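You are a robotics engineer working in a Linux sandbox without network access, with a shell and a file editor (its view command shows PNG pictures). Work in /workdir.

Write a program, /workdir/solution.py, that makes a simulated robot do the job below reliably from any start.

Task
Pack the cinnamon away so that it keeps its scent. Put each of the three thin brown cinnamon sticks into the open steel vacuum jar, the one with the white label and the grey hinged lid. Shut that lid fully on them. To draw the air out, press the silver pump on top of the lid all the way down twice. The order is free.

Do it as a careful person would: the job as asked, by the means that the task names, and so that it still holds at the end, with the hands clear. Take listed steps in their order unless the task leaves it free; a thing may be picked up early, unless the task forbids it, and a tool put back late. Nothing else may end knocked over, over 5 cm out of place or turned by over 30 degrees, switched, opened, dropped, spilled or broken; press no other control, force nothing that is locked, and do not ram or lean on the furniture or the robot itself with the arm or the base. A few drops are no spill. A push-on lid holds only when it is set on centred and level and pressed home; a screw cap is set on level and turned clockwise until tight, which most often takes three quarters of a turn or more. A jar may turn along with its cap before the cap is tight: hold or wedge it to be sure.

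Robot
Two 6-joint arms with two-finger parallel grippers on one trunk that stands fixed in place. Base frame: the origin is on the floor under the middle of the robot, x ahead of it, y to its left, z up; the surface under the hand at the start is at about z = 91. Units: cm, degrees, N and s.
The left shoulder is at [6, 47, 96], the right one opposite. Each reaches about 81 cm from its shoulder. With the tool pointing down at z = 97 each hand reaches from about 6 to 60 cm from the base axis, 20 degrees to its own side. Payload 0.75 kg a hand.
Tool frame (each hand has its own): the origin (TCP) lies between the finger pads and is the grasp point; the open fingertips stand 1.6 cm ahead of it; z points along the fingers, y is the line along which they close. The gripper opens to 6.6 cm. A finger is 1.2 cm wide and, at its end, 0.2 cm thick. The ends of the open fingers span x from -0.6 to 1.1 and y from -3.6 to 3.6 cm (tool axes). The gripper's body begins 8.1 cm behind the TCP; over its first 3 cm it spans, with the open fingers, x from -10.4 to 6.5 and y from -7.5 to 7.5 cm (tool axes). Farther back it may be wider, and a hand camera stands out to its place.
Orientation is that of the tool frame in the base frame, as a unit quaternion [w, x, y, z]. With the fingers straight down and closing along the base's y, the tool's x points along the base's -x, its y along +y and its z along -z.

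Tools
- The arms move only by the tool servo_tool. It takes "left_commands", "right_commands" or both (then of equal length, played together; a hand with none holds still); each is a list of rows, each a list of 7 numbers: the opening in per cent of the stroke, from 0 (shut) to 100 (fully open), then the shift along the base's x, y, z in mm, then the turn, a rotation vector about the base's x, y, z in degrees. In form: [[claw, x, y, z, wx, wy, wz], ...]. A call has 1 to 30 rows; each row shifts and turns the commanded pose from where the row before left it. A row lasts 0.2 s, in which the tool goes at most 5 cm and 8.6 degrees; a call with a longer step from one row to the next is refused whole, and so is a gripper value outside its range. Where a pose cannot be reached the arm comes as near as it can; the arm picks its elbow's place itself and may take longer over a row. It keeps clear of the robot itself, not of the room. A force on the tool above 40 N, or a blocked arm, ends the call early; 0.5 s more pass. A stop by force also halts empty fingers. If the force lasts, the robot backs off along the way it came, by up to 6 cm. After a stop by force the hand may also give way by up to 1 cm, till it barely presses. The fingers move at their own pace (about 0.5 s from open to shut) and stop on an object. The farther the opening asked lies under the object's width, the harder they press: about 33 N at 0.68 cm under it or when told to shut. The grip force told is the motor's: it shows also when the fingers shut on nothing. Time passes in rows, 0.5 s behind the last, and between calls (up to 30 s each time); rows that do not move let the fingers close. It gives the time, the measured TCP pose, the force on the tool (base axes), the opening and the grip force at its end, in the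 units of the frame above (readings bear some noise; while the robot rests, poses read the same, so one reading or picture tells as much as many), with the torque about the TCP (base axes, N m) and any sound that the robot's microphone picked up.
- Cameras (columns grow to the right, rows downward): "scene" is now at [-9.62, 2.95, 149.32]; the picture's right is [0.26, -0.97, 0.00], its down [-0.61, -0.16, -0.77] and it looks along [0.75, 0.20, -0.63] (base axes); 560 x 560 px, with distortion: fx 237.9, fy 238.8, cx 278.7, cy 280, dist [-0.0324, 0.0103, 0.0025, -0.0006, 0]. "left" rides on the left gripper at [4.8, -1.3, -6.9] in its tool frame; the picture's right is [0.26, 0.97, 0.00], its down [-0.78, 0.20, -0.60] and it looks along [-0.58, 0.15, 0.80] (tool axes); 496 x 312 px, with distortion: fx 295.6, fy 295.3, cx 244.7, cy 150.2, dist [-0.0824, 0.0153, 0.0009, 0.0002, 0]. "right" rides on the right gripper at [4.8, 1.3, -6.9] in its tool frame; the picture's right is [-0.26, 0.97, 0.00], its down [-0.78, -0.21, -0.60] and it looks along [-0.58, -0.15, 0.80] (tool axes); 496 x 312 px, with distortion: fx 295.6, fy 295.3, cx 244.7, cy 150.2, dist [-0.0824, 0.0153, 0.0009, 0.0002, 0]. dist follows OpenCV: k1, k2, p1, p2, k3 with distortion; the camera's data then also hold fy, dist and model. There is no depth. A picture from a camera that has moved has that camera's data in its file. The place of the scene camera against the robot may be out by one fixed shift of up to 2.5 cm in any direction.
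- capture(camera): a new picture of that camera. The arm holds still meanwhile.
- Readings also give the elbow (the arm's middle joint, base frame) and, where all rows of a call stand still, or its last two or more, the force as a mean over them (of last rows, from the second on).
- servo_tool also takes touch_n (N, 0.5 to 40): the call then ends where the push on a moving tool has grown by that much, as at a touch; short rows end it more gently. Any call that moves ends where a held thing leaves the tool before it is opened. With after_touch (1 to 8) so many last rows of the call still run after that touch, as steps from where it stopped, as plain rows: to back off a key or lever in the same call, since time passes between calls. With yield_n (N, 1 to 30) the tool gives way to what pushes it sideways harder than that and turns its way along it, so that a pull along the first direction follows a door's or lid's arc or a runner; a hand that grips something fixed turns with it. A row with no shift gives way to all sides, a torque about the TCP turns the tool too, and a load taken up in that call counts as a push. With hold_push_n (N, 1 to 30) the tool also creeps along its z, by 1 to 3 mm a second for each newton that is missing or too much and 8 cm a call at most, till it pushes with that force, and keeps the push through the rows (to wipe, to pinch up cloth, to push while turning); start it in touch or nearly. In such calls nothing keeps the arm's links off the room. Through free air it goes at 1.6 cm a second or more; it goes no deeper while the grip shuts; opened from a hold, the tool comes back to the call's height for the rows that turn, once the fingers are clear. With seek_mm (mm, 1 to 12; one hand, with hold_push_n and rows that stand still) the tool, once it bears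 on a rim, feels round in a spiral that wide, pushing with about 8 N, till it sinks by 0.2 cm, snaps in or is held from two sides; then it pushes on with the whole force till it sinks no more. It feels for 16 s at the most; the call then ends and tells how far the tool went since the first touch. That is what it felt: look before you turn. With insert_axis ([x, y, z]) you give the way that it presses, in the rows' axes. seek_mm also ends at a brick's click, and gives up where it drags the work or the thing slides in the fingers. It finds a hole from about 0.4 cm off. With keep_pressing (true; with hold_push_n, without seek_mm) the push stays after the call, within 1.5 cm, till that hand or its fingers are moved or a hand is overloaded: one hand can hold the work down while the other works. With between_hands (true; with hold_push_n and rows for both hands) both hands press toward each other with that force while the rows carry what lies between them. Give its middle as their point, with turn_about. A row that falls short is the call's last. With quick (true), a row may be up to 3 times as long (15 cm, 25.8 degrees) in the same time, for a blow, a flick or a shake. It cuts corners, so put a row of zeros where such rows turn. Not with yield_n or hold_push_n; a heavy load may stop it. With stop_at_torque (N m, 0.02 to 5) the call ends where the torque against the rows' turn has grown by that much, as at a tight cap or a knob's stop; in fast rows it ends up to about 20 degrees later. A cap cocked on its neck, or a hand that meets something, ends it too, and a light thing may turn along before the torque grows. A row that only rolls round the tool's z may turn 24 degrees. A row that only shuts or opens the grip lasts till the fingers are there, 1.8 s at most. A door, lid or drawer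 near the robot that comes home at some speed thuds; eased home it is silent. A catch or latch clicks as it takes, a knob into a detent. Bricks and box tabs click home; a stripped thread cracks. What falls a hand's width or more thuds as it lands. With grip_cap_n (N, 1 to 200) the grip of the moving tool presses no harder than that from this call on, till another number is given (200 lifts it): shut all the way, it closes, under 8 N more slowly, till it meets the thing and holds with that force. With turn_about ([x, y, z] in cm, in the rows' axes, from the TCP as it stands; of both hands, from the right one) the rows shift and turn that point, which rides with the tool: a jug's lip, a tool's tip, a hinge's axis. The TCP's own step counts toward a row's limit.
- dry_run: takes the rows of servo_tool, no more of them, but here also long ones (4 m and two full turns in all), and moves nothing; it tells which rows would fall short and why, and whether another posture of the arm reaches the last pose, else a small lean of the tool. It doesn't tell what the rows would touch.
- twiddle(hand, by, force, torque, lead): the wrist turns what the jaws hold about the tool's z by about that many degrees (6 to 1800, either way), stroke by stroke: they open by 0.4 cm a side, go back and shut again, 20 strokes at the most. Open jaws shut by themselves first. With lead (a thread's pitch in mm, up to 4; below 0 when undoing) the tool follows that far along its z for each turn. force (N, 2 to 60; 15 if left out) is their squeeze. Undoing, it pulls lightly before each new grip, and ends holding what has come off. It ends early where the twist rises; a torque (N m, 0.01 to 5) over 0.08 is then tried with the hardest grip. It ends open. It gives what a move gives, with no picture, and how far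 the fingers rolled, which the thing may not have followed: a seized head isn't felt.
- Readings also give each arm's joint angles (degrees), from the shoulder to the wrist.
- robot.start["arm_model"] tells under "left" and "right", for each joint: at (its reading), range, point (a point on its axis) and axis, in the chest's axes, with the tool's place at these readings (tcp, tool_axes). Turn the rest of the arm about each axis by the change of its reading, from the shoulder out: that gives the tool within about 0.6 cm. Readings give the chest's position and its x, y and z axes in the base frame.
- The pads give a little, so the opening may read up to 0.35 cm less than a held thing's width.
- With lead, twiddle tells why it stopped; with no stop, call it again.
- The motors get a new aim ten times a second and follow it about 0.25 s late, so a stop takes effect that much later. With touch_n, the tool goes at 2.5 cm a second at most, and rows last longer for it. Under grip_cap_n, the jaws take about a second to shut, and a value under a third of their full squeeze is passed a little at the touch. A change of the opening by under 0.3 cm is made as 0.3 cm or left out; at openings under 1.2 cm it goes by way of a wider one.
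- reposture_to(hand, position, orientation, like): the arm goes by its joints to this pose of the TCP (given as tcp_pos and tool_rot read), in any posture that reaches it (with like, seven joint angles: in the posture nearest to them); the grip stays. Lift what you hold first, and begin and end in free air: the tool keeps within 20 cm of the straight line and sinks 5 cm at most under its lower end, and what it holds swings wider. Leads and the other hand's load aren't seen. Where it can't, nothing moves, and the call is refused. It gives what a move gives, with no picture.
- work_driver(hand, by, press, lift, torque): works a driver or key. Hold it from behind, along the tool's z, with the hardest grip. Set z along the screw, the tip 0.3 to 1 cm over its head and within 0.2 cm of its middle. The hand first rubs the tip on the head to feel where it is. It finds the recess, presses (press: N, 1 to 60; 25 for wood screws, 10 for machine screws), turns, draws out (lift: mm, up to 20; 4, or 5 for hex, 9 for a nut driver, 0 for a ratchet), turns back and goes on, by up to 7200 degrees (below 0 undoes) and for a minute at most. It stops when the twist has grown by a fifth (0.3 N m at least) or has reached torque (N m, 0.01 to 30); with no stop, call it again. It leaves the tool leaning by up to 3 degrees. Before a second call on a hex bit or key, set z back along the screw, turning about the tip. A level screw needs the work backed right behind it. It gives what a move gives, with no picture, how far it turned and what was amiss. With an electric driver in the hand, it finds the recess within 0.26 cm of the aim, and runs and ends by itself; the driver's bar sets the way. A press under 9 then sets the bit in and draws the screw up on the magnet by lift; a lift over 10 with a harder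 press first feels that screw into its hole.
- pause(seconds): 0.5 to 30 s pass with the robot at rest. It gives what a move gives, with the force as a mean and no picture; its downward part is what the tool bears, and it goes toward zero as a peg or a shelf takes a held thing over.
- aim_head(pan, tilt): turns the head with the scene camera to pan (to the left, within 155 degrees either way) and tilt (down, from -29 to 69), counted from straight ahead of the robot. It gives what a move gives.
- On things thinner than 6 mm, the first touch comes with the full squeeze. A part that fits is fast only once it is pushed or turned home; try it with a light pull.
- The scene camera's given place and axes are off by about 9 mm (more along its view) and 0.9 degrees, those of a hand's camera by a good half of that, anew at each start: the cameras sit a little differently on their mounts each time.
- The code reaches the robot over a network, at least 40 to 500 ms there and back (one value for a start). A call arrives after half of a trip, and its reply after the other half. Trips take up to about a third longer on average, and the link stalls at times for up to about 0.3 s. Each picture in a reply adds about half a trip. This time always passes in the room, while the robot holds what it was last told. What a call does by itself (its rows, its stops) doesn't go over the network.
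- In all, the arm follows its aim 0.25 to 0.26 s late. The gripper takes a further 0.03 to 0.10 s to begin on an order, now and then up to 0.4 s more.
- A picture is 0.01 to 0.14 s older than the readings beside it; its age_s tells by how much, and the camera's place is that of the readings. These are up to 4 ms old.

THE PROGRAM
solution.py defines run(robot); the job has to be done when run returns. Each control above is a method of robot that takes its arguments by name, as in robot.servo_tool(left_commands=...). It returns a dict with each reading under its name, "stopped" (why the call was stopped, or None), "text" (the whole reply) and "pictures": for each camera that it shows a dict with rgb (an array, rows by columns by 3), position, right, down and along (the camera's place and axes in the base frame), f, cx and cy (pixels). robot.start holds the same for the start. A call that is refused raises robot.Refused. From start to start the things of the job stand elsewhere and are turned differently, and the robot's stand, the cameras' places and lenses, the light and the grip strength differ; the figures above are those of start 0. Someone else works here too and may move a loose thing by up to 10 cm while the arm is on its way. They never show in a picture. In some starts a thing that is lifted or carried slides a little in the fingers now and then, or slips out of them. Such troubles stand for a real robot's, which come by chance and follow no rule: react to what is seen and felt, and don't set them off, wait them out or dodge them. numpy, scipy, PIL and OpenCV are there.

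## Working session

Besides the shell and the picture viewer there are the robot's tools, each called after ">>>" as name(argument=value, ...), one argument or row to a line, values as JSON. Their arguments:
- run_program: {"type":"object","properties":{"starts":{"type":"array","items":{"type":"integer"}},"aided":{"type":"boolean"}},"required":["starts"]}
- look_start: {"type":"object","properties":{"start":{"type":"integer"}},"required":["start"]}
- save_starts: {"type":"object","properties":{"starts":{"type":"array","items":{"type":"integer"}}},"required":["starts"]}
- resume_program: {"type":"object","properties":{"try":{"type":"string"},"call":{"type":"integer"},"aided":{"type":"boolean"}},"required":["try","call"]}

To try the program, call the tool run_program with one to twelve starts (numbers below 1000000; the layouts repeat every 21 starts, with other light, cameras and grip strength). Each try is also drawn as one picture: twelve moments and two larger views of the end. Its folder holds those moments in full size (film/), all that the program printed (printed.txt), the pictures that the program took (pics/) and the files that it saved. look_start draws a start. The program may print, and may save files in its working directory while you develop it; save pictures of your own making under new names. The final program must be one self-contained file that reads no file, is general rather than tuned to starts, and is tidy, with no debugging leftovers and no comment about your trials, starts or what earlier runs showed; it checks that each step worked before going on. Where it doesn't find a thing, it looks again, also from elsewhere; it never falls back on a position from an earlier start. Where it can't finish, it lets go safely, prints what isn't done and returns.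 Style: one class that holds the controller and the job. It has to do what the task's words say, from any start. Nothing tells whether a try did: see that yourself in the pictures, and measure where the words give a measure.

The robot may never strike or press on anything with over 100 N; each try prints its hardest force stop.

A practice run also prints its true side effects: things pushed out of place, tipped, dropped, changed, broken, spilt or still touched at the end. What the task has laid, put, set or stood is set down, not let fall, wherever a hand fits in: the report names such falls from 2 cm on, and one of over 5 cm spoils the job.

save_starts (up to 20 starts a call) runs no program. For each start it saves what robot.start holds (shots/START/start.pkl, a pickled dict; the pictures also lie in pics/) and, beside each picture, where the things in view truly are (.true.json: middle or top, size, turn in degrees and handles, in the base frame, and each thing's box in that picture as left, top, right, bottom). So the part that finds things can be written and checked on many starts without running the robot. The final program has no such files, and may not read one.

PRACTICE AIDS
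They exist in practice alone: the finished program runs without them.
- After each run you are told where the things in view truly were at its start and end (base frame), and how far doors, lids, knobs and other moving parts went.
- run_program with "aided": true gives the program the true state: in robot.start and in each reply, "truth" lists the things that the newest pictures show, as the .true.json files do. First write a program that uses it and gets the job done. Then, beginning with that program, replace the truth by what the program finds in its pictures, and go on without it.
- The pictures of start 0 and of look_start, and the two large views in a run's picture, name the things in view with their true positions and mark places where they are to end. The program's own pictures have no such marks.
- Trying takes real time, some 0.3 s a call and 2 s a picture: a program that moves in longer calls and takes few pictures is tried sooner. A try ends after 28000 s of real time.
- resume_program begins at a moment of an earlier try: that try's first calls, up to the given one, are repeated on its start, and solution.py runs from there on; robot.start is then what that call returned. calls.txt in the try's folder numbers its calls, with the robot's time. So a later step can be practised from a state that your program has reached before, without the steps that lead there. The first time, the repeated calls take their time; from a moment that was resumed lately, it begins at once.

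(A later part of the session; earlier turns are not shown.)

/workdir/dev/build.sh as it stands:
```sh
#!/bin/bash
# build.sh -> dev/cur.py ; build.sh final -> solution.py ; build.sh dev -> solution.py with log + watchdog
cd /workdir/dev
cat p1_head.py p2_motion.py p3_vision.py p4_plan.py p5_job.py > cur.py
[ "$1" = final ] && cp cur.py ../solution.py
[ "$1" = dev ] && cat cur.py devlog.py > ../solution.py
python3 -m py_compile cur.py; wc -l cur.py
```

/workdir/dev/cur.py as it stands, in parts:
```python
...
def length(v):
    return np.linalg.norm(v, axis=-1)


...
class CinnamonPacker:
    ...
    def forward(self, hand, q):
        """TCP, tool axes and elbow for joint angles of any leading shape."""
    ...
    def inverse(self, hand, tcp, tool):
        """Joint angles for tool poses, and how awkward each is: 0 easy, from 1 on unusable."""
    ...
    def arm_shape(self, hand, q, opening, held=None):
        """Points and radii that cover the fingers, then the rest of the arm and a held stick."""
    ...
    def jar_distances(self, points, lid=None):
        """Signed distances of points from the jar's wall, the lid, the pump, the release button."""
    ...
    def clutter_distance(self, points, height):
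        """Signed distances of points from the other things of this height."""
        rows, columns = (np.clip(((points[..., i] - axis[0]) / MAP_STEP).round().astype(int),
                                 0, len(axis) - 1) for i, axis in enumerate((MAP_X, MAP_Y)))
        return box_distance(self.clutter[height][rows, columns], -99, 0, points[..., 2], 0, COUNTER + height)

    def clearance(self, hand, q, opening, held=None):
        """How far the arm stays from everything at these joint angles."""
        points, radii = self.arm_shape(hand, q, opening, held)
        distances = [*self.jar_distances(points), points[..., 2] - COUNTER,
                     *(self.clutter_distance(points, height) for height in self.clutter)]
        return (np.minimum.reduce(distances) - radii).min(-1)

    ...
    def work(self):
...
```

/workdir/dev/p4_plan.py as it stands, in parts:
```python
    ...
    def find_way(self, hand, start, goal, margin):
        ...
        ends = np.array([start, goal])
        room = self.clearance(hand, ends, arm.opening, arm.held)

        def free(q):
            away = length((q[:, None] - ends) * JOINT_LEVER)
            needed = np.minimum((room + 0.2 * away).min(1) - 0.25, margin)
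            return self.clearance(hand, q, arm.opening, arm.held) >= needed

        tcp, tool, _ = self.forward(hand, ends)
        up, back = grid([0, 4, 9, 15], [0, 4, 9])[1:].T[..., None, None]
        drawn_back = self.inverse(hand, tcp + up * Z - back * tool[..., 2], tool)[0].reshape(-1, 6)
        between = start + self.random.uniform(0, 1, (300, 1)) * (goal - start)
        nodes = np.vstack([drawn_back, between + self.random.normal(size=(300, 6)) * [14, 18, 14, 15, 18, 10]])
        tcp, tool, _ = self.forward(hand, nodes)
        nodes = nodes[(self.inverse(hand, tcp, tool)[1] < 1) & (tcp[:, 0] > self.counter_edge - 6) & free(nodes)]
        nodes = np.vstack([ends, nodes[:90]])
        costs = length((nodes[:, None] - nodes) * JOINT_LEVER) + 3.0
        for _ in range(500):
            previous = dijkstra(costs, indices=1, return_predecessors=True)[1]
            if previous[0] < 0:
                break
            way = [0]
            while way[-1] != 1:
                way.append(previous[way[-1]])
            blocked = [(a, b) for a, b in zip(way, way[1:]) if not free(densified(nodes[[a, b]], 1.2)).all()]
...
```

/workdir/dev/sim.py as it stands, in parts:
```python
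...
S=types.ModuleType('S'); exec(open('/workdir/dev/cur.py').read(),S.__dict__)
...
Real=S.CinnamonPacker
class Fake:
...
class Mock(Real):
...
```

```bash
cd /workdir; for s in 0 7 12; do echo "=== $s"; awk '/> shut_lid/{p=1} p' runs/009_start$s/log.txt | grep -v -e "stops so far" -e track_jar -e "TRUE jar" -e "grip .* 6.60" -e check_jar -e "survey" | sed -e 's/ cam \[.*//' -e 's/\[\[.*\]\] -> None/->/' | cut -c1-170; done
```

```text
=== 0
> shut_lid t=133
    follow_jar <scene#28> -> True jar [37.25  4.61  2.35]
    measure_lid <scene#28> -> None 110.0
  plan_shutting left -> <left cost 1.0 [-85.1  71.1 -83.4  40.7  11.9  12.7]> 
  plan_shutting right -> <right cost 2.9 [ 78.3  77.6  74.9  44.3  22.5 -21.9]> 
  grip left 0 -> None 0.0
  > travel left [ 24.81  27.19  66.61  70.44  60.67 -95.44] t=141
    follow left arr(2, 6) -> None tip [ 51.97   6.51 110.48] err [-0.27  0.3  -0.23] F [-17.4, 8.6, -4.2] w 0.0 t 145.2
    follow_jar <scene#29> -> True jar [37.25  4.61  2.35]
  follow left [ 24.81  27.19  66.61  70.44  60.67 -95.44] -> None tip [ 52.4    6.12 110.82] err [ 0.15 -0.1   0.11] F [-19.5, 9.4, -5.8] w 0.0 t 146.6
  follow left arr(2, 6) -> None tip [ 46.99   6.07 114.41] err [ 0.23  0.09 -0.01] F [16.3, -8.2, 1.7] w 0.0 t 148.9
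  follow left arr(2, 6) -> None tip [ 40.58   5.74 114.69] err [-0.05  0.    0.13] F [16.0, -8.9, 6.6] w 0.0 t 150.8
  follow left arr(2, 6) -> None tip [ 35.38   5.51 111.54] err [-0.11 -0.01  0.1 ] F [14.4, -10.7, 6.6] w 0.0 t 152.4
  follow left [ 45.7    2.64  89.37  31.81  54.7  -60.61] -> None tip [ 33.88   5.55 109.22] err [0.08 0.1  0.16] F [13.1, -11.3, 5.6] w 0.0 t 153.8
  > press left [ 32.67   6.22 107.39] arr(3, 3) 0.60 3 t=154
    TEXT heard: thud
    follow left arr(4, 6) -> None tip [ 32.93   5.25 106.18] err [ 0.11 -0.16  0.19] F [6.7, -1.7, 13.7] w 0.0 t 156.2
    follow left -> tip [ 32.94   5.31 106.12] err [ 0.12 -0.11  0.74] F [6.3, -3.3, 18.0] w 0.0 t 157.2
  <press -> True 
  follow left arr(5, 6) -> None tip [ 32.6    7.63 108.69] err [ 0.04 -0.05 -0.24] F [-0.5, -0.9, -8.5] w 0.0 t 159.2
<shut_lid -> False 
> shut_lid t=159
    > travel left [  1.19 -19.1   90.72  -0.57 106.02   4.49] t=159
      follow left -> tip [ 31.09  46.74 114.55] err [0.2  0.07 0.33] F [-0.4, -0.3, -8.6] w 0.0 t 162.9
    follow_jar <scene#30> -> True jar [36.83  4.46  2.35]
    measure_lid <scene#30> -> None 0.0
<shut_lid -> True 
> work_pump t=164
    follow_jar <scene#31> -> True jar [36.79  4.46  2.34]
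    measure_lid <scene#31> -> None 0.0
  plan_pumping left -> <left cost 1.6 [-55.8  28.9  89.6]> 
  plan_pumping right -> <right cost 3.8 [52.4 43.3 59.6]> 
  grip left 0 -> None 0.0
  > travel left [ 54.06  13.21  65.34   0.89  72.57 -91.38] t=167
    follow left -> tip [ 36.84   4.77 110.78] err [ 0.04  0.31 -0.15] F [-10.6, 14.0, -8.5] w 0.0 t 171.7
    follow_jar <scene#32> -> True jar [36.77  4.46  2.55]
    follow_jar <left#33> -> False jar [36.77  4.46  2.55]
  plan_pumping left [-55.82  28.89  89.58] -> <left cost 1.5 [-55.8  28.9  89.6]> 
  follow left [ 54.09  13.18  65.38   0.87  72.56 -91.35] -> None tip [ 36.83   4.46 110.8 ] err [ 0.07  0.   -0.12] F [8.3, -8.5, 6.7] w 0.0 t 173.2
  > press left [ 36.08   4.93 107.32] arr(3, 3) 0.80 4 t=173
    follow left arr(5, 6) -> None tip [ 36.63   4.5  107.22] err [-0.13  0.04  1.3 ] F [9.3, -13.2, 12.0] w 0.0 t 175.6
    follow left -> tip [ 36.63   4.5  106.66] err [-0.14  0.04  1.54] F [9.1, -12.2, 13.6] w 0.0 t 176.8
    follow left -> tip [ 36.64   4.5  106.75] err [-0.13  0.04  2.42] F [8.3, -8.3, 18.5] w 0.0 t 178.0
  <press -> True 
  follow left arr(7, 6) -> None tip [ 36.63   4.36 110.87] err [-0.13 -0.1  -0.05] F [-10.1, 15.1, -11.6] w 0.0 t 180.0
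    follow_jar <scene#34> -> True jar [36.76  4.46  2.58]
    follow_jar <left#35> -> False jar [36.76  4.46  2.58]
  plan_pumping left [-55.82  28.89  89.58] -> <left cost 1.5 [-55.8  28.9  89.6]> 
  > press left [ 36.08   4.93 107.32] arr(3, 3) 0.80 4 t=180
    follow left arr(5, 6) -> None tip [ 36.71   4.47 107.26] err [-0.05  0.01  1.34] F [8.9, -12.4, 10.4] w 0.0 t 183.3
    follow left -> tip [ 36.72   4.47 106.72] err [-0.04  0.01  1.59] F [7.2, -12.2, 12.6] w 0.0 t 184.5
    follow left -> tip [ 36.67   4.45 106.68] err [-0.09 -0.01  2.36] F [-0.7, -2.5, 8.2] w 0.0 t 185.8
  <press -> True 
  follow left arr(7, 6) -> None tip [ 36.77   4.58 110.91] err [ 0.01  0.12 -0.02] F [-11.7, 13.6, -11.4] w 0.0 t 187.8
<work_pump -> True 
> travel left [  1.19 -19.1   90.72  -0.57 106.03   4.5 ] t=188
  follow left -> tip [ 31.16  46.96 114.35] err [0.27 0.29 0.13] F [11.4, 0.1, 7.7] w 0.0 t 192.6
=== 7
> shut_lid t=152
    follow_jar <scene#28> -> True jar [40.43 -0.81 95.56]
    measure_lid <scene#28> -> None 110.0
  plan_shutting left -> <left cost 1.0 [-33.8  58.  -29.2  49.1 115.5  26.6]> 
  plan_shutting right -> <right cost 3.2 [30.5 83.8  9.6 48.8  1.9 22.3]> 
  grip left 0 -> None 0.0
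  > travel left [ 57.12 -12.84 110.84 -38.95  32.3  -68.31] t=158
    follow left -> tip [ 37.46  13.   111.07] err [ 0.37  0.27 -0.05] F [0.0, -1.0, 7.5] w 0.0 t 163.1
    follow_jar <scene#29> -> True jar [40.43 -0.81 95.56]
  follow left [ 57.12 -12.84 110.84 -38.95  32.3  -68.31] -> None tip [ 36.86  12.64 111.1 ] err [-0.23 -0.09 -0.02] F [7.7, -11.5, 5.3] w 0.0 t 164.6
  follow left arr(2, 6) -> None tip [ 37.79   8.02 113.89] err [ 0.22  0.2  -0.2 ] F [-6.3, 12.9, -8.2] w 0.0 t 166.4
  follow left arr(2, 6) -> None tip [ 38.    2.3 114.3] err [-0.11  0.03  0.23] F [-6.1, 15.8, -8.7] w 0.0 t 168.0
  follow left arr(2, 6) -> None tip [ 38.63  -2.55 111.16] err [ 0.06 -0.09 -0.  ] F [-6.1, 15.7, -7.2] w 0.0 t 169.7
  follow left [ 67.14  21.76  66.49 -35.36  53.75 -66.72] -> None tip [ 38.6   -3.97 109.09] err [-0.13  0.1   0.2 ] F [-7.5, 19.2, -7.1] w 0.0 t 171.2
  > press left [ 37.55  -4.61 106.88] arr(3, 3) 0.60 3 t=171
    TEXT heard: thud
    follow left arr(4, 6) -> None tip [ 38.69  -5.11 106.22] err [-0.12 -0.1   0.28] F [-3.9, 7.3, 4.0] w 0.0 t 173.1
    follow left -> tip [ 38.91  -5.21 106.25] err [ 0.1  -0.2   0.91] F [4.2, -12.8, 16.6] w 0.0 t 174.1
  <press -> True 
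  follow left arr(5, 6) -> None tip [ 36.59  -3.84 108.07] err [ 0.08 -0.12 -0.45] F [5.5, -15.3, 1.1] w 0.0 t 176.1
<shut_lid -> False 
> shut_lid t=176
    > travel left [  2.26 -19.29  90.65  -4.53 106.19  -0.69] t=176
      follow left arr(2, 6) -> None tip [ 30.81  47.91 114.69] err [-0.01  0.27  0.29] F [10.9, -1.2, 8.9] w 0.0 t 181.2
    follow_jar <scene#30> -> True jar [40.41 -0.84 95.56]
    measure_lid <scene#30> -> None 0.0
<shut_lid -> True 
> work_pump t=182
    follow_jar <scene#31> -> True jar [40.4  -0.84 95.56]
    measure_lid <scene#31> -> None 0.0
  plan_pumping left -> <left cost 3.1 [-55.3  41.6  89.3]> 
  plan_pumping right -> <right cost 2.7 [ 55.1  38.7 -89.8]> 
  grip right 0 -> None 0.0
  > travel right [ 53.15  16.93  63.84   1.37  60.52 -91.92] t=185
    follow right arr(2, 6) -> None tip [ 39.79  -0.58 111.17] err [-0.62  0.26  0.22] F [-11.0, -16.6, -9.5] w 0.0 t 189.9
    follow_jar <scene#32> -> True jar [40.39 -0.85 95.56]
    follow_jar <right#33> -> False jar [40.39 -0.85 95.56]
  plan_pumping right [ 55.06  38.73 -89.76] -> <right cost 2.7 [ 53.9  38.9 -89.8]> 
  follow right [ 53.5   16.74  64.21   0.31  60.1  -90.25] -> None tip [ 40.26  -0.73 110.73] err [-0.13  0.11 -0.23] F [13.7, 19.5, 9.2] w 0.0 t 191.6
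  follow right [ 53.5   16.74  64.21   0.31  60.1  -90.25] -> None tip [ 40.52  -0.98 110.81] err [ 0.13 -0.14 -0.15] F [-0.1, -0.5, -9.6] w 0.0 t 192.4
  follow right [ 53.5   16.74  64.21   0.31  60.1  -90.25] -> None tip [ 40.36  -0.76 111.29] err [-0.04  0.08  0.33] F [3.0, 5.1, -2.5] w 0.0 t 193.2
  follow right [ 53.5   16.74  64.21   0.31  60.1  -90.25] -> None tip [ 40.44  -0.88 110.96] err [ 0.04 -0.03  0.  ] F [4.6, 6.1, 3.4] w 0.0 t 194.1
  > press right [ 39.56  -1.48 107.2 ] arr(3, 3) 0.80 4 t=194
    follow right arr(5, 6) -> None tip [ 40.31  -0.95 107.17] err [-0.08 -0.1   1.21] F [12.7, 16.3, 11.4] w 0.0 t 196.7
    follow right -> tip [ 40.3   -0.94 106.66] err [-0.09 -0.09  1.51] F [10.7, 12.1, 14.5] w 0.0 t 198.1
    follow right -> tip [ 40.36  -0.92 106.74] err [-0.04 -0.07  2.38] F [-1.9, -3.6, 15.0] w 0.0 t 199.9
  <press -> True 
  follow right arr(7, 6) -> None tip [ 40.43  -1.01 110.81] err [ 0.03 -0.16 -0.15] F [-12.2, -16.9, -11.8] w 0.0 t 202.3
    follow_jar <scene#34> -> True jar [40.39 -0.85 95.56]
    follow_jar <right#35> -> False jar [40.39 -0.85 95.56]
  plan_pumping right [ 53.93  38.95 -89.76] -> <right cost 2.7 [ 53.9  38.9 -89.8]> 
  follow right [ 53.5   16.74  64.22   0.31  60.09 -90.26] -> None tip [ 40.41  -0.87 111.01] err [ 0.01 -0.02  0.05] F [-10.7, -16.7, -8.7] w 0.0 t 203.6
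  > press right [ 39.56  -1.48 107.2 ] arr(3, 3) 0.80 4 t=204
    follow right arr(6, 6) -> None tip [ 40.44  -0.89 107.15] err [ 0.05 -0.04  1.19] F [12.1, 16.1, 11.0] w 0.0 t 206.2
    follow right -> tip [ 40.46  -0.86 106.62] err [ 0.07 -0.01  1.46] F [9.5, 12.5, 15.2] w 0.0 t 207.6
    follow right -> tip [ 40.41  -0.78 106.62] err [0.01 0.07 2.26] F [1.8, -0.5, 19.0] w 0.0 t 209.4
  <press -> True 
  follow right arr(7, 6) -> None tip [ 40.38  -1.01 110.91] err [-0.02 -0.17 -0.05] F [-12.0, -17.8, -11.1] w 0.0 t 211.8
<work_pump -> True 
> travel right [ -0.73 -18.81  90.93   1.65 108.47  -0.13] t=212
  follow right arr(2, 6) -> None tip [ 30.6  -46.91 113.94] err [ 0.57 -0.18 -0.07] F [13.1, 0.2, 10.0] w 0.0 t 216.6
=== 12
> shut_lid t=194
    follow_jar <scene#35> -> True jar [ 36.5   -7.26 328.86]
    measure_lid <scene#35> -> None 110.0
  plan_shutting left -> <left cost 11.0 [-80.6  85.  -77.7  43.8   3.9  68.5]> 
  plan_shutting right -> <right cost 0.4 [ 84.8  56.8  71.4  40.4 156.3  -7.7]> 
  grip right 0 -> None 0.0
  > travel right [18.16 14.61 77.06 54.98 69.64 78.17] t=200
    follow right -> tip [ 48.87 -15.77 111.27] err [ 0.13 -0.42  0.21] F [-15.5, -6.3, -5.6] w 0.0 t 203.7
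    follow_jar <scene#36> -> True jar [ 36.5   -7.26 328.86]
  follow right [18.16 14.61 77.06 54.98 69.64 78.17] -> None tip [ 48.86 -15.34 110.99] err [ 0.12  0.02 -0.07] F [3.9, 0.3, 5.4] w 0.0 t 205.1
  follow right arr(2, 6) -> None tip [ 44.27 -12.55 114.16] err [ 0.26 -0.05 -0.36] F [18.9, 7.1, 8.0] w 0.0 t 207.3
  follow right arr(2, 6) -> None tip [ 38.65  -9.35 114.53] err [-0.11 -0.02  0.12] F [14.7, 7.4, 8.1] w 0.0 t 209.1
  follow right arr(2, 6) -> None tip [ 34.48  -6.81 111.61] err [-0.11 -0.01  0.28] F [12.5, 10.3, 6.8] w 0.0 t 210.7
  follow right [ 49.45  -1.13  93.79  20.87  49.28 124.46] -> None tip [ 33.11  -5.85 108.82] err [-0.08  0.11 -0.17] F [-0.3, -1.7, 2.9] w 0.0 t 212.7
  > press right [ 32.09  -6.69 107.  ] arr(3, 3) 0.60 3 t=213
    TEXT heard: thud
    follow right arr(3, 6) -> None tip [ 32.39  -5.46 106.08] err [0.02 0.   0.12] F [2.3, 1.3, 9.3] w 0.0 t 214.3
    follow right -> tip [ 32.44  -5.27 106.11] err [0.07 0.2  0.75] F [5.9, 3.1, 16.4] w 0.0 t 215.3
  <press -> True 
  follow right arr(5, 6) -> None tip [ 31.61  -7.62 108.9 ] err [-0.03 -0.   -0.02] F [0.7, 1.5, -8.7] w 0.0 t 217.3
<shut_lid -> False 
> shut_lid t=217
    > travel right [  0.64 -18.8   90.84  -1.35 109.84  -0.09] t=217
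      follow right arr(2, 6) -> None tip [ 29.9  -47.18 114.08] err [0.36 0.04 0.04] F [1.0, 1.3, -8.8] w 0.0 t 221.0
    follow_jar <scene#37> -> True jar [ 36.28  -7.17 328.87]
    measure_lid <scene#37> -> None 0.0
<shut_lid -> True 
> work_pump t=222
    follow_jar <scene#38> -> True jar [ 36.25  -7.18 328.87]
    measure_lid <scene#38> -> None 0.0
  plan_pumping left -> <left cost 4.1 [-62.   48.   90.3]> 
  plan_pumping right -> <right cost 1.1 [ 55.3  24.3 -67.5]> 
  grip right 0 -> None 0.0
  > travel right [ 52.63  11.72  65.7    1.11  78.34 -70.12] t=225
    follow right -> tip [ 36.36  -7.57 111.28] err [ 0.11 -0.39  0.29] F [-10.4, -13.1, -10.2] w 0.0 t 229.1
    follow_jar <scene#39> -> True jar [ 36.24  -7.18 328.88]
    follow_jar <right#40> -> False jar [ 36.24  -7.18 328.88]
  plan_pumping right [ 55.28  24.27 -67.48] -> <right cost 1.1 [ 55.6  24.3 -67.1]> 
  follow right [ 52.56  11.69  65.73   1.28  78.32 -70.12] -> None tip [ 36.24  -7.27 110.94] err [-0.01 -0.09 -0.04] F [-12.0, -15.0, -11.8] w 0.0 t 230.7
  > press right [ 35.71  -7.48 107.49] arr(3, 3) 0.80 4 t=231
    follow right arr(5, 6) -> None tip [ 36.14  -7.07 107.14] err [-0.1   0.11  1.16] F [10.5, 13.5, 12.2] w 0.0 t 233.3
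    follow right -> tip [ 36.14  -7.08 106.83] err [-0.1   0.1   1.64] F [9.2, 11.5, 13.9] w 0.0 t 234.4
    follow right -> tip [ 36.16  -7.07 106.81] err [-0.08  0.11  2.43] F [7.9, 10.8, 18.1] w 0.0 t 235.4
  <press -> True 
  follow right arr(7, 6) -> None tip [ 36.26  -7.03 110.89] err [ 0.02  0.15 -0.09] F [-10.1, -15.0, -11.5] w 0.0 t 237.4
    follow_jar <scene#41> -> True jar [ 36.24  -7.18 328.88]
    follow_jar <right#42> -> False jar [ 36.24  -7.18 328.88]
  plan_pumping right [ 55.62  24.28 -67.08] -> <right cost 1.1 [ 55.6  24.3 -67.1]> 
  > press right [ 35.7   -7.48 107.49] arr(3, 3) 0.80 4 t=237
    follow right arr(5, 6) -> None tip [ 36.08  -7.13 107.14] err [-0.16  0.05  1.16] F [10.7, 15.4, 12.1] w 0.0 t 240.7
    follow right -> tip [ 36.12  -7.17 106.76] err [-0.12  0.    1.58] F [9.3, 14.4, 14.6] w 0.0 t 241.7
    follow right -> tip [ 36.09  -7.16 106.85] err [-0.15  0.02  2.46] F [6.8, 9.9, 18.0] w 0.0 t 242.9
  <press -> True 
  follow right arr(7, 6) -> None tip [ 36.17  -7.29 111.1 ] err [-0.06 -0.11  0.12] F [-11.4, -13.4, -11.9] w 0.0 t 245.0
<work_pump -> True 
> travel right [  0.64 -18.8   90.84  -1.35 109.84  -0.1 ] t=245
  follow right -> tip [ 29.68 -47.02 113.86] err [ 0.14  0.19 -0.18] F [11.5, 0.2, 9.1] w 0.0 t 249.0
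```

```bash
cd /workdir; grep -v -e "stops so far" -e track_jar -e "TRUE jar" -e "grip .* 6.60" -e check_jar -e "survey" runs/009_start12/log.txt | sed -e 's/ cam \[.*//' | cut -c1-200 | grep -A12 "> press" | head -120; grep -h "stops so far" runs/009_start12/log.txt | sort | uniq -c | head; head -c 1500 runs/009_start12/calls.txt
```

```text
    > press left [32.89 27.95 92.45] arr(3, 3) 0.40 4 t=44
      follow left arr(3, 6) -> None tip [33.09 27.73 90.88] err [-0.08 -0.15  0.03] F [2.1, -3.0, 13.5] w 3.02 t 45.6
      follow left [[  35.29    0.94  116.62    0.05   62.82 -158.  ]] -> None tip [33.06 27.71 90.86] err [-0.11 -0.17  0.41] F [2.4, -4.8, 23.2] w 3.02 t 46.4
    <press -> True 
    TEXT stopped in row 1 (left hand): the force on the tool passed its limit at 40 N (the readings are from after the stop); the commanded pose is now the measured one
    ! grip: stopped in row 1 (left hand): the force on the tool passed its limit at 40 N (the readings are from after the stop); the commanded pose is now the measured one
  ! pick: stopped in row 1 (left hand): the force on the tool passed its limit at 40 N (the readings are from after the stop); the commanded pose is now the measured one
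! pack_stick: stopped in row 1 (left hand): the force on the tool passed its limit at 40 N (the readings are from after the stop); the commanded pose is now the measured one
> pack_stick t=47
    > travel left [  2.06 -18.96  90.95  -3.5  109.55   1.44] t=47
      follow left [[  2.06 -18.96  90.95  -3.5  109.55   1.44]] -> None tip [ 30.16  47.42 114.49] err [0.56 0.04 0.41] F [1.6, -0.6, -9.3] w 0.88 t 53.1
    TEXT heard: thud
    follow_jar <scene#15> -> True jar [ 36.23  -7.18 328.96]
--
    > press left [30.97 47.46 92.45] arr(3, 3) 0.40 4 t=63
      follow left arr(3, 6) -> None tip [30.71 47.32 90.96] err [ 0.05 -0.06  0.11] F [1.4, 0.2, 6.7] w 2.98 t 64.8
      follow left [[ -1.4  -13.46 132.48   0.48  61.3   12.15]] -> None tip [30.73 47.32 90.82] err [ 0.06 -0.06  0.37] F [1.8, 0.4, 22.2] w 3.0 t 65.7
    <press -> True 
    TEXT stopped in row 1 (left hand): the force on the tool passed its limit at 40 N (the readings are from after the stop); the commanded pose is now the measured one
    ! grip: stopped in row 1 (left hand): the force on the tool passed its limit at 40 N (the readings are from after the stop); the commanded pose is now the measured one
  ! pick: stopped in row 1 (left hand): the force on the tool passed its limit at 40 N (the readings are from after the stop); the commanded pose is now the measured one
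! pack_stick: stopped in row 1 (left hand): the force on the tool passed its limit at 40 N (the readings are from after the stop); the commanded pose is now the measured one
> pack_stick t=67
    > travel left [  2.06 -18.96  90.95  -3.5  109.55   1.45] t=67
      follow left [[  2.06 -18.96  90.95  -3.5  109.55   1.45]] -> None tip [ 30.64  47.67 114.17] err [1.04 0.28 0.1 ] F [1.4, 2.2, -7.5] w 0.88 t 69.0
    TEXT heard: thud
    follow_jar <scene#18> -> True jar [ 36.23  -7.18 328.96]
--
    > press left [30.65 47.48 92.45] arr(3, 3) 0.40 4 t=79
      follow left arr(3, 6) -> None tip [30.19 47.42 90.79] err [-0.16 -0.02 -0.06] F [0.9, 0.9, 12.7] w 2.98 t 80.9
      follow left [[ -1.08 -14.26 133.24  -0.06  61.07   6.29]] -> None tip [30.27 47.45 90.83] err [-0.07  0.    0.38] F [1.0, 0.9, 26.0] w 3.0 t 81.7
    <press -> True 
    grip left 0 -> None 0.9
    follow left arr(5, 6) -> None tip [30.41 47.46 94.96] err [ 0.06  0.01 -0.19] F [0.7, 0.4, -9.1] w 0.88 t 84.5
  > place left t=84
    plan_placing left [[ 3.82  0.    1.3 ]
 [-3.18 -0.    1.3 ]] -> <left cost 3.7 [-54.9  46.4  -1.2   0.4  -0.8   0.4   0.6]> 
    > travel left [63.36 17.99 68.67 -8.3  47.53 12.65] t=84
      follow left arr(2, 6) -> None tip [ 35.24  -5.91 109.41] err [ 0.23 -0.14  0.06] F [-9.5, 16.9, -7.3] w 0.88 t 92.1
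      follow_jar <scene#21> -> True jar [ 36.23  -7.18 328.97]
      follow_jar <left#22> -> True jar [ 36.28  -7.18 328.75]
--
    > press left [41.95  9.05 92.48] arr(3, 3) 0.40 4 t=117
      follow left arr(3, 6) -> None tip [41.79  8.96 90.85] err [-0.09 -0.13 -0.01] F [4.4, -5.1, 12.5] w 2.98 t 118.1
      follow left [[46.82 30.38 73.09 -0.76 68.62  9.05]] -> None tip [41.83  8.91 90.88] err [-0.05 -0.18  0.43] F [8.9, -9.1, 17.9] w 2.98 t 119.0
    <press -> True 
    grip left 0 -> None 0.94
    follow left arr(5, 6) -> None tip [41.55  9.29 94.68] err [ 0.09 -0.16 -0.43] F [-1.3, 0.7, -9.2] w 0.92 t 122.2
  > place left t=122
    plan_placing left [[-3.15 -0.    1.78]
 [ 3.78  0.    0.82]] -> <left cost 3.7 [ -44.8   46.5 -173.3    1.5   -0.4    0.2    0.7]> 
    > travel left [  66.15   17.79   69.31  -20.09   50.25 -158.48] t=122
      follow left arr(2, 6) -> None tip [ 35.14  -5.42 109.86] err [-0.21 -0.23  0.25] F [11.0, -22.6, 8.3] w 0.92 t 131.2
      follow_jar <scene#26> -> True jar [ 36.28  -7.18 328.75]
      follow_jar <left#27> -> True jar [ 36.4   -7.29 328.68]
--
    > press right [ 47.02 -15.78  92.18] arr(3, 3) 0.40 4 t=165
      follow right arr(3, 6) -> None tip [ 46.77 -14.77  91.05] err [0.02 0.08 0.17] F [4.9, -1.0, 7.5] w 2.98 t 167.3
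      follow right [[ 27.43  31.78  75.03  27.7   71.62 100.36]] -> None tip [ 46.86 -14.8   91.01] err [0.12 0.05 0.53] F [11.8, 1.8, 15.0] w 2.9 t 168.5
    <press -> True 
    grip right 0 -> None 0.88
    follow right arr(5, 6) -> None tip [ 47.26 -16.53  94.73] err [-0.09 -0.01 -0.03] F [-1.2, 1.1, -8.5] w 0.86 t 171.7
  > place right t=172
    plan_placing right [[-2.73  0.   -0.18]
 [ 3.56 -0.    2.89]] -> <right cost 2.7 [34.4 24.6 -2.   0.7  0.4  2.5  0.7]> 
    > travel right [57.04  9.34 71.77 -9.51 76.13 21.05] t=172
      follow right arr(4, 6) -> None tip [ 35.23  -7.98 109.71] err [0.04 0.18 0.18] F [2.3, 1.5, 6.0] w 0.85 t 180.4
      follow_jar <scene#32> -> True jar [ 36.41  -7.29 328.69]
      follow_jar <right#33> -> True jar [ 36.5   -7.26 328.86]
--
  > press right [ 32.09  -6.69 107.  ] arr(3, 3) 0.60 3 t=213
    TEXT heard: thud
    follow right arr(3, 6) -> None tip [ 32.39  -5.46 106.08] err [0.02 0.   0.12] F [2.3, 1.3, 9.3] w 0.0 t 214.3
    follow right [[ 51.95  -0.12  98.56  17.98  44.23 128.17]] -> None tip [ 32.44  -5.27 106.11] err [0.07 0.2  0.75] F [5.9, 3.1, 16.4] w 0.0 t 215.3
  <press -> True 
  follow right arr(5, 6) -> None tip [ 31.61  -7.62 108.9 ] err [-0.03 -0.   -0.02] F [0.7, 1.5, -8.7] w 0.0 t 217.3
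<shut_lid -> False 
> shut_lid t=217
    > travel right [  0.64 -18.8   90.84  -1.35 109.84  -0.09] t=217
      follow right arr(2, 6) -> None tip [ 29.9  -47.18 114.08] err [0.36 0.04 0.04] F [1.0, 1.3, -8.8] w 0.0 t 221.0
    follow_jar <scene#37> -> True jar [ 36.28  -7.17 328.87]
    measure_lid <scene#37> -> None 0.0
<shut_lid -> True 
--
  > press right [ 35.71  -7.48 107.49] arr(3, 3) 0.80 4 t=231
    follow right arr(5, 6) -> None tip [ 36.14  -7.07 107.14] err [-0.1   0.11  1.16] F [10.5, 13.5, 12.2] w 0.0 t 233.3
    follow right [[ 52.56  10.24  78.92   1.37  66.59 -70.41]] -> None tip [ 36.14  -7.08 106.83] err [-0.1   0.1   1.64] F [9.2, 11.5, 13.9] w 0.0 t 234.4
    follow right [[ 52.56  10.24  80.45   1.38  65.06 -70.45]] -> None tip [ 36.16  -7.07 106.81] err [-0.08  0.11  2.43] F [7.9, 10.8, 18.1] w 0.0 t 235.4
  <press -> True 
  follow right arr(7, 6) -> None tip [ 36.26  -7.03 110.89] err [ 0.02  0.15 -0.09] F [-10.1, -15.0, -11.5] w 0.0 t 237.4
    follow_jar <scene#41> -> True jar [ 36.24  -7.18 328.88]
    follow_jar <right#42> -> False jar [ 36.24  -7.18 328.88]
  plan_pumping right [ 55.62  24.28 -67.08] -> <right cost 1.1 [ 55.6  24.3 -67.1]> 
  > press right [ 35.7   -7.48 107.49] arr(3, 3) 0.80 4 t=237
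    follow right arr(5, 6) -> None tip [ 36.08  -7.13 107.14] err [-0.16  0.05  1.16] F [10.7, 15.4, 12.1] w 0.0 t 240.7
    follow right [[ 52.57  10.24  78.93   1.36  66.59 -70.4 ]] -> None tip [ 36.12  -7.17 106.76] err [-0.12  0.    1.58] F [9.3, 14.4, 14.6] w 0.0 t 241.7
    follow right [[ 52.57  10.24  80.46   1.38  65.06 -70.44]] -> None tip [ 36.09  -7.16 106.85] err [-0.15  0.02  2.46] F [6.8, 9.9, 18.0] w 0.0 t 242.9
  <press -> True 
  follow right arr(7, 6) -> None tip [ 36.17  -7.29 111.1 ] err [-0.06 -0.11  0.12] F [-11.4, -13.4, -11.9] w 0.0 t 245.0
<work_pump -> True 
> travel right [  0.64 -18.8   90.84  -1.35 109.84  -0.1 ] t=245
  follow right [[  0.64 -18.8   90.84  -1.35 109.84  -0.1 ]] -> None tip [ 29.68 -47.02 113.86] err [ 0.14  0.19 -0.18] F [11.5, 0.2, 9.1] w 0.0 t 249.0
      4       TEXT stops so far: 1, the hardest at 40 N
     18       TEXT stops so far: 2, the hardest at 40 N
      5     TEXT stops so far: 1, the hardest at 40 N
     44     TEXT stops so far: 2, the hardest at 40 N
     12   TEXT stops so far: 2, the hardest at 40 N
      1 TEXT stops so far: 2, the hardest at 40 N
1 0.1 s capture
2 6.5 s servo_tool
3 6.6 s capture
4 6.9 s capture
5 7.5 s capture
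6 13.7 s servo_tool
7 13.8 s capture
8 14.3 s capture
9 18.7 s servo_tool
10 18.9 s capture
11 22.8 s servo_tool
12 22.9 s capture
13 23.3 s capture
14 23.7 s capture
15 26.8 s servo_tool
16 26.9 s capture
17 27.3 s capture
18 30.7 s servo_tool
19 30.8 s capture
20 35.7 s servo_tool
21 41.5 s servo_tool
22 41.6 s capture
23 42.2 s capture
24 44.2 s servo_tool
25 45.6 s servo_tool
26 46.4 s servo_tool
27 47.3 s servo_tool
28 53.1 s servo_tool
29 54.3 s servo_tool
30 54.4 s capture
31 57.5 s servo_tool
32 59.5 s servo_tool
33 59.6 s capture
34 60.3 s capture
35 62.3 s servo_tool
36 63.1 s servo_tool
37 64.8 s servo_tool
38 65.7 s servo_tool
39 66.6 s servo_tool
40 69.0 s servo_tool
41 70.2 s servo_tool
42 70.3 s capture
43 74.0 s servo_tool
44 76.0 s servo_tool
45 76.8 s servo_tool
46 77.0 s capture
47 77.5 s capture
48 79.4 s servo_tool
49 80.9 s servo_tool
50 81.7 s servo_tool
51 82.7 s servo_tool
52 84.5 s servo_tool
53 92.1 s servo_tool
54 92.2 s capture
55 92.6 s capture
56 94.3 s servo_tool
57 96.3 s servo_tool
58 97.3 s servo_tool
59 100.0 s servo_tool
60 104.6 s servo_tool
61 105.8 s servo_tool
62 105.9 s capture
63 109.2 s servo_tool
64 113.1 s servo_tool
65 113.9 s servo_tool
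66 114.1 s capture
67 114.7 s capture
68 116.7 s servo_tool
69 118.1 s servo_tool
70 119.0 s servo_tool
71 120.0 s servo_tool
72 122.2 s servo_tool
73 130.0 s servo_tool
74 131.2 s servo_tool
75 131.3 s capture
76 
```

```bash
cd /workdir; grep -h "track_jar <scene" runs/009_*/log.txt | awk '{print $(NF)}' | sort | uniq -c; grep -h "track_jar <[lr]" runs/009_*/log.txt | awk '{print $(NF)}' | sort | uniq -c | tr '\n' ';'; echo; for s in 0 7 12; do grep "pick <" runs/009_start$s/log.txt; done; (OMP_NUM_THREADS=1 timeout 500 python3 dev/sim.py 10 11 0 log; grep -B6 "no free way" /tmp/sim/log.txt | cut -c1-200 | head -30)
```

```text
      6 0.00
      2 0.49
      4 0.50
     17 0.51
      8 0.52
      2 0.53
      2 0.56
      7 0.57
      4 0.58
      3 0.59
      2 0.60
      3 0.61
      8 0.63
      4 0.65
      2 0.66
     12 0.67
     46 0.68
      6 0.69
      2 0.71
     16 0.00;      2 0.49;      3 0.50;      1 0.51;      2 0.53;      2 0.56;      1 0.57;      3 0.58;      3 0.59;      1 0.60;      1 0.64;      5 0.65;      2 0.68;      2 0.69;      2 0.70;      2 0.71;      4 0.72;      2 0.73;
  > pick <right cost 0.0 [-0.   0.1 -0.   0.   0.9]> t=30
  > pick <left cost 0.0 [-0.2  0.   0.2 -0.   0. ]> t=69
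  > pick <left cost 0.1 [-1.4 -3.7 -0.6 -0.   0.2]> t=101
  > pick <right cost 0.0 [-0.2  0.2  0.   0.   0.9]> t=32
  > pick <left cost 0.0 [ 0.  -0.1  0.3  0.   0.9]> t=74
  > pick <left cost 0.2 [15.5  0.9 -0.7  0.1  0.2]> t=113
  > pick <left cost 0.0 [0.2 0.2 0.1 0.  0.2]> t=31
  > pick <left cost 0.0 [0.9 0.1 0.1 0.  0. ]> t=54
  > pick <left cost 0.0 [0.  0.1 0.  0.  0.3]> t=70
  > pick <left cost 0.0 [-6.8 -0.4  0.   0.   0.8]> t=106
  > pick <right cost 0.7 [26.5 -4.6 -0.3  0.1  0.6]> t=154
Setback: there is no free way for the arm
Setback: there is no free way for the arm
10 inside 3 lid 0.0 strokes 2 minc 1.46 t 166 calls 75 cpu 17
    grip right 0 -> None 0.67
    follow right arr(5, 6) -> None tip [ 45.08 -13.21  94.59] err [0.25 0.08 0.08] F [0.2, -0.5, -0.1] w 0.67 t 91.20000000000056
  > place right t=91
    plan_placing right [[-2.08 -0.   -0.32]
 [ 3.7   0.    3.62]] -> <right cost 3.1 [ 42.5  41.4 -32.9   1.9   1.6   1.2   1. ]> 
    > travel right [ 65.6    8.88  77.24 -18.18  56.26  -4.75] t=91
    ! travel: there is no free way for the arm
  ! place: there is no free way for the arm
! pack_stick: there is no free way for the arm
> pack_stick t=91
  > survey t=91
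    grip left 6.60 -> None 6.6000000000000005
    > travel right [  0.  -19.3  90.8   0.1 108.9   0.2] t=91
    ! travel: there is no free way for the arm
  ! survey: there is no free way for the arm
! pack_stick: there is no free way for the arm
```

```bash
cd /workdir; cat > dev/t_way.py <<'EOF'
import sys; sys.argv=['x']; exec(open('/workdir/dev/sim.py').read().split("if __name__")[0])
np.set_printoptions(suppress=True, precision=2, linewidth=200)
fw=Real.find_way
def dbg(c,hand,start,goal,margin):
    r=fw(c,hand,start,goal,margin)
    if r is None:
        arm=c.arms[hand]; ends=np.array([start,goal]); print('fail',hand,margin,'room',c.clearance(hand,ends,arm.opening,arm.held),'jar',c.state[18:],'edge',c.counter_edge)
        for q in ends:
            p,rad=c.arm_shape(hand,q,arm.opening,arm.held); d=[*c.jar_distances(p),p[:,2]-91,*(c.clutter_distance(p,h) for h in c.clutter)]
            print('  ',[round(float((x-rad).min()),1) for x in d],[int((x-rad).argmin()) for x in d],c.forward(hand,q)[0],c.inverse(hand,*c.forward(hand,q)[:2])[1])
        tcp,tool,_=c.forward(hand,start)
        for up,back in ((1,0),(2,0),(4,0),(9,0),(0,2),(0,4),(0,9)):
            q,a=c.inverse(hand,tcp+up*S.Z-back*tool[:,2],tool); print('   ',up,back,a.round(2),c.clearance(hand,q,arm.opening,arm.held).round(2))
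    return r
Mock.find_way=dbg
for n in (10,12,14):
    f=Fake(n,0); c=Mock(f); c.work()
EOF
OMP_NUM_THREADS=1 timeout 500 python3 dev/t_way.py 2>&1 | head -70
```

```text
fail right 2.5 room [20.49  1.81] jar [ 36.     1.6  -68.96] edge 27.5
   [41.2, 31.6, 32.9, 32.3, 23.4, 20.5, 21.0] [115, 115, 115, 115, 7, 7, 126] [ 30.21 -46.95 115.97] 0.0
   [5.1, 2.0, 1.8, 4.0, 3.2, 2.9, 9.7] [116, 116, 116, 116, 7, 126, 123] [ 43.72 -13.94  95.68] 0.0
    1 0 0.0 21.46
    2 0 0.09 22.02
    4 0 0.54 22.94
    9 0 1.77 25.79
    0 2 0.09 22.02
    0 4 0.54 22.92
    0 9 1.77 25.79
fail right 2.5 room [1.81 2.48] jar [ 36.     1.6  -68.96] edge 27.5
   [5.0, 2.0, 1.8, 4.2, 3.3, 2.8, 6.3] [116, 116, 117, 129, 139, 126, 145] [ 44.07 -13.78  95.74] 0.0
   [2.5, 3.2, 6.0, 5.7, 15.4, 20.5, 16.4] [145, 145, 145, 63, 145, 145, 145] [ 32.47  -1.21 111.77] 0.0
    1 0 0.0 1.06
    2 0 0.0 0.41
    4 0 0.0 -0.35
    9 0 0.09 -1.12
    0 2 0.0 1.48
    0 4 0.0 1.12
    0 9 0.0 1.99
fail right 1.25 room [1.81 2.48] jar [ 36.     1.6  -68.96] edge 27.5
   [5.0, 2.0, 1.8, 4.2, 3.3, 2.8, 6.3] [116, 116, 117, 129, 139, 126, 145] [ 44.07 -13.78  95.74] 0.0
   [2.5, 3.2, 6.0, 5.7, 15.4, 20.5, 16.4] [145, 145, 145, 63, 145, 145, 145] [ 32.47  -1.21 111.77] 0.0
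    1 0 0.0 1.06
    2 0 0.0 0.41
    4 0 0.0 -0.35
    9 0 0.09 -1.12
    0 2 0.0 1.48
    0 4 0.0 1.12
    0 9 0.0 1.99
Setback: there is no free way for the arm
fail right 2.5 room [ 1.81 19.56] jar [ 36.     1.6  -68.96] edge 27.5
   [5.0, 2.0, 1.8, 4.2, 3.3, 2.8, 6.3] [116, 116, 117, 129, 139, 126, 145] [ 44.07 -13.78  95.74] 0.0
   [41.2, 31.6, 32.9, 32.3, 20.7, 19.6, 20.6] [115, 115, 115, 115, 145, 145, 139] [ 30.07 -46.96 115.86] 0.0
    1 0 0.0 1.06
    2 0 0.0 0.41
    4 0 0.0 -0.35
    9 0 0.09 -1.12
    0 2 0.0 1.48
    0 4 0.0 1.12
    0 9 0.0 1.99
fail right 1.25 room [ 1.81 19.56] jar [ 36.     1.6  -68.96] edge 27.5
   [5.0, 2.0, 1.8, 4.2, 3.3, 2.8, 6.3] [116, 116, 117, 129, 139, 126, 145] [ 44.07 -13.78  95.74] 0.0
   [41.2, 31.6, 32.9, 32.3, 20.7, 19.6, 20.6] [115, 115, 115, 115, 145, 145, 139] [ 30.07 -46.96 115.86] 0.0
    1 0 0.0 1.06
    2 0 0.0 0.41
    4 0 0.0 -0.35
    9 0 0.09 -1.12
    0 2 0.0 1.48
    0 4 0.0 1.12
    0 9 0.0 1.99
Setback: there is no free way for the arm
fail right 2.5 room [ 1.81 19.56] jar [ 36.     1.6  -68.96] edge 27.5
   [5.0, 2.0, 1.8, 4.2, 3.3, 2.8, 6.3] [116, 116, 117, 129, 139, 126, 145] [ 44.07 -13.78  95.74] 0.0
   [41.2, 31.6, 32.9, 32.3, 20.7, 19.6, 20.6] [115, 115, 115, 115, 145, 145, 139] [ 30.07 -46.96 115.86] 0.0
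    1 0 0.0 1.06
    2 0 0.0 0.41
    4 0 0.0 -0.35
    9 0 0.09 -1.12
    0 2 0.0 1.48
    0 4 0.0 1.12
    0 9 0.0 1.99
fail right 2.5 room [19.91  2.13] jar [ 37.1  -7.3 -30.7] edge 28.5
   [33.7, 27.9, 32.1, 28.6, 23.0, 19.9, 21.3] [115, 115, 115, 115, 7, 7, 126] [ 30.34 -47.03 115.61] 0.0
   [7.3, 3.8, 2.1, 4.9, 3.4, 5.9, 2.3] [3, 116, 124, 117, 7, 126, 126] [ 48.23 -17.65  96.04] 0.0
    1 0 0.0 20.89
    2 0 0.1 21.87
    4 0 0.55 23.84
    9 0 1.77 27.43
    0 2 0.1 21.87
```

```bash
cd /workdir; python3 - <<'EOF'
import re
p='dev/p4_plan.py'; s=open(p).read()
a=s.index("        tcp, tool, _ = self.forward(hand, ends)\n"); b=s.index("        costs = length((nodes[:, None] - nodes)")
s=s[:a]+'''        def usable(q):
            tcp, tool, _ = self.forward(hand, q)
            over_counter = tcp[:, 0] - self.counter_edge > (-6 if arm.held is None else 4)
            return q[(self.inverse(hand, tcp, tool)[1] < 1) & over_counter & free(q)]

        between = start + self.random.uniform(0, 1, (300, 1)) * (goal - start)
        nodes = [ends, usable(between + self.random.normal(size=(300, 6)) * [14, 18, 14, 15, 18, 10])[:50]]
        for end in ends:
            tcp, tool, _ = self.forward(hand, end)
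            steps = self.random.normal(size=(150, 3)) * 5 + 3 * Z
            near = usable(self.inverse(hand, tcp + steps, tool)[0])
            nodes.append(near[np.argsort(~free(np.linspace(end, near, 7).reshape(-1, 6)).reshape(7, -1).all(0),
                                         kind="stable")[:20]])
        nodes = np.vstack(nodes)
'''+s[b:]
open(p,'w').write(s)
EOF
dev/build.sh; OMP_NUM_THREADS=1 timeout 500 python3 dev/t_way.py 2>&1 | grep -e fail -e Setb
```

```text
1150 cur.py
fail right 2.5 room [20.53  1.98] jar [ 36.     1.6  -68.96] edge 27.5
fail right 2.5 room [1.93 3.53] jar [ 36.     1.6  -68.96] edge 27.5
fail right 2.5 room [19.86  2.  ] jar [ 37.1  -7.3 -30.7] edge 28.5
fail right 2.5 room [2.   2.99] jar [ 37.1  -7.3 -30.7] edge 28.5
fail right 2.5 room [20.09  1.94] jar [ 39.    -6.7  -75.96] edge 27.0
fail right 2.5 room [1.68 3.33] jar [ 39.    -6.7  -75.96] edge 27.0
```

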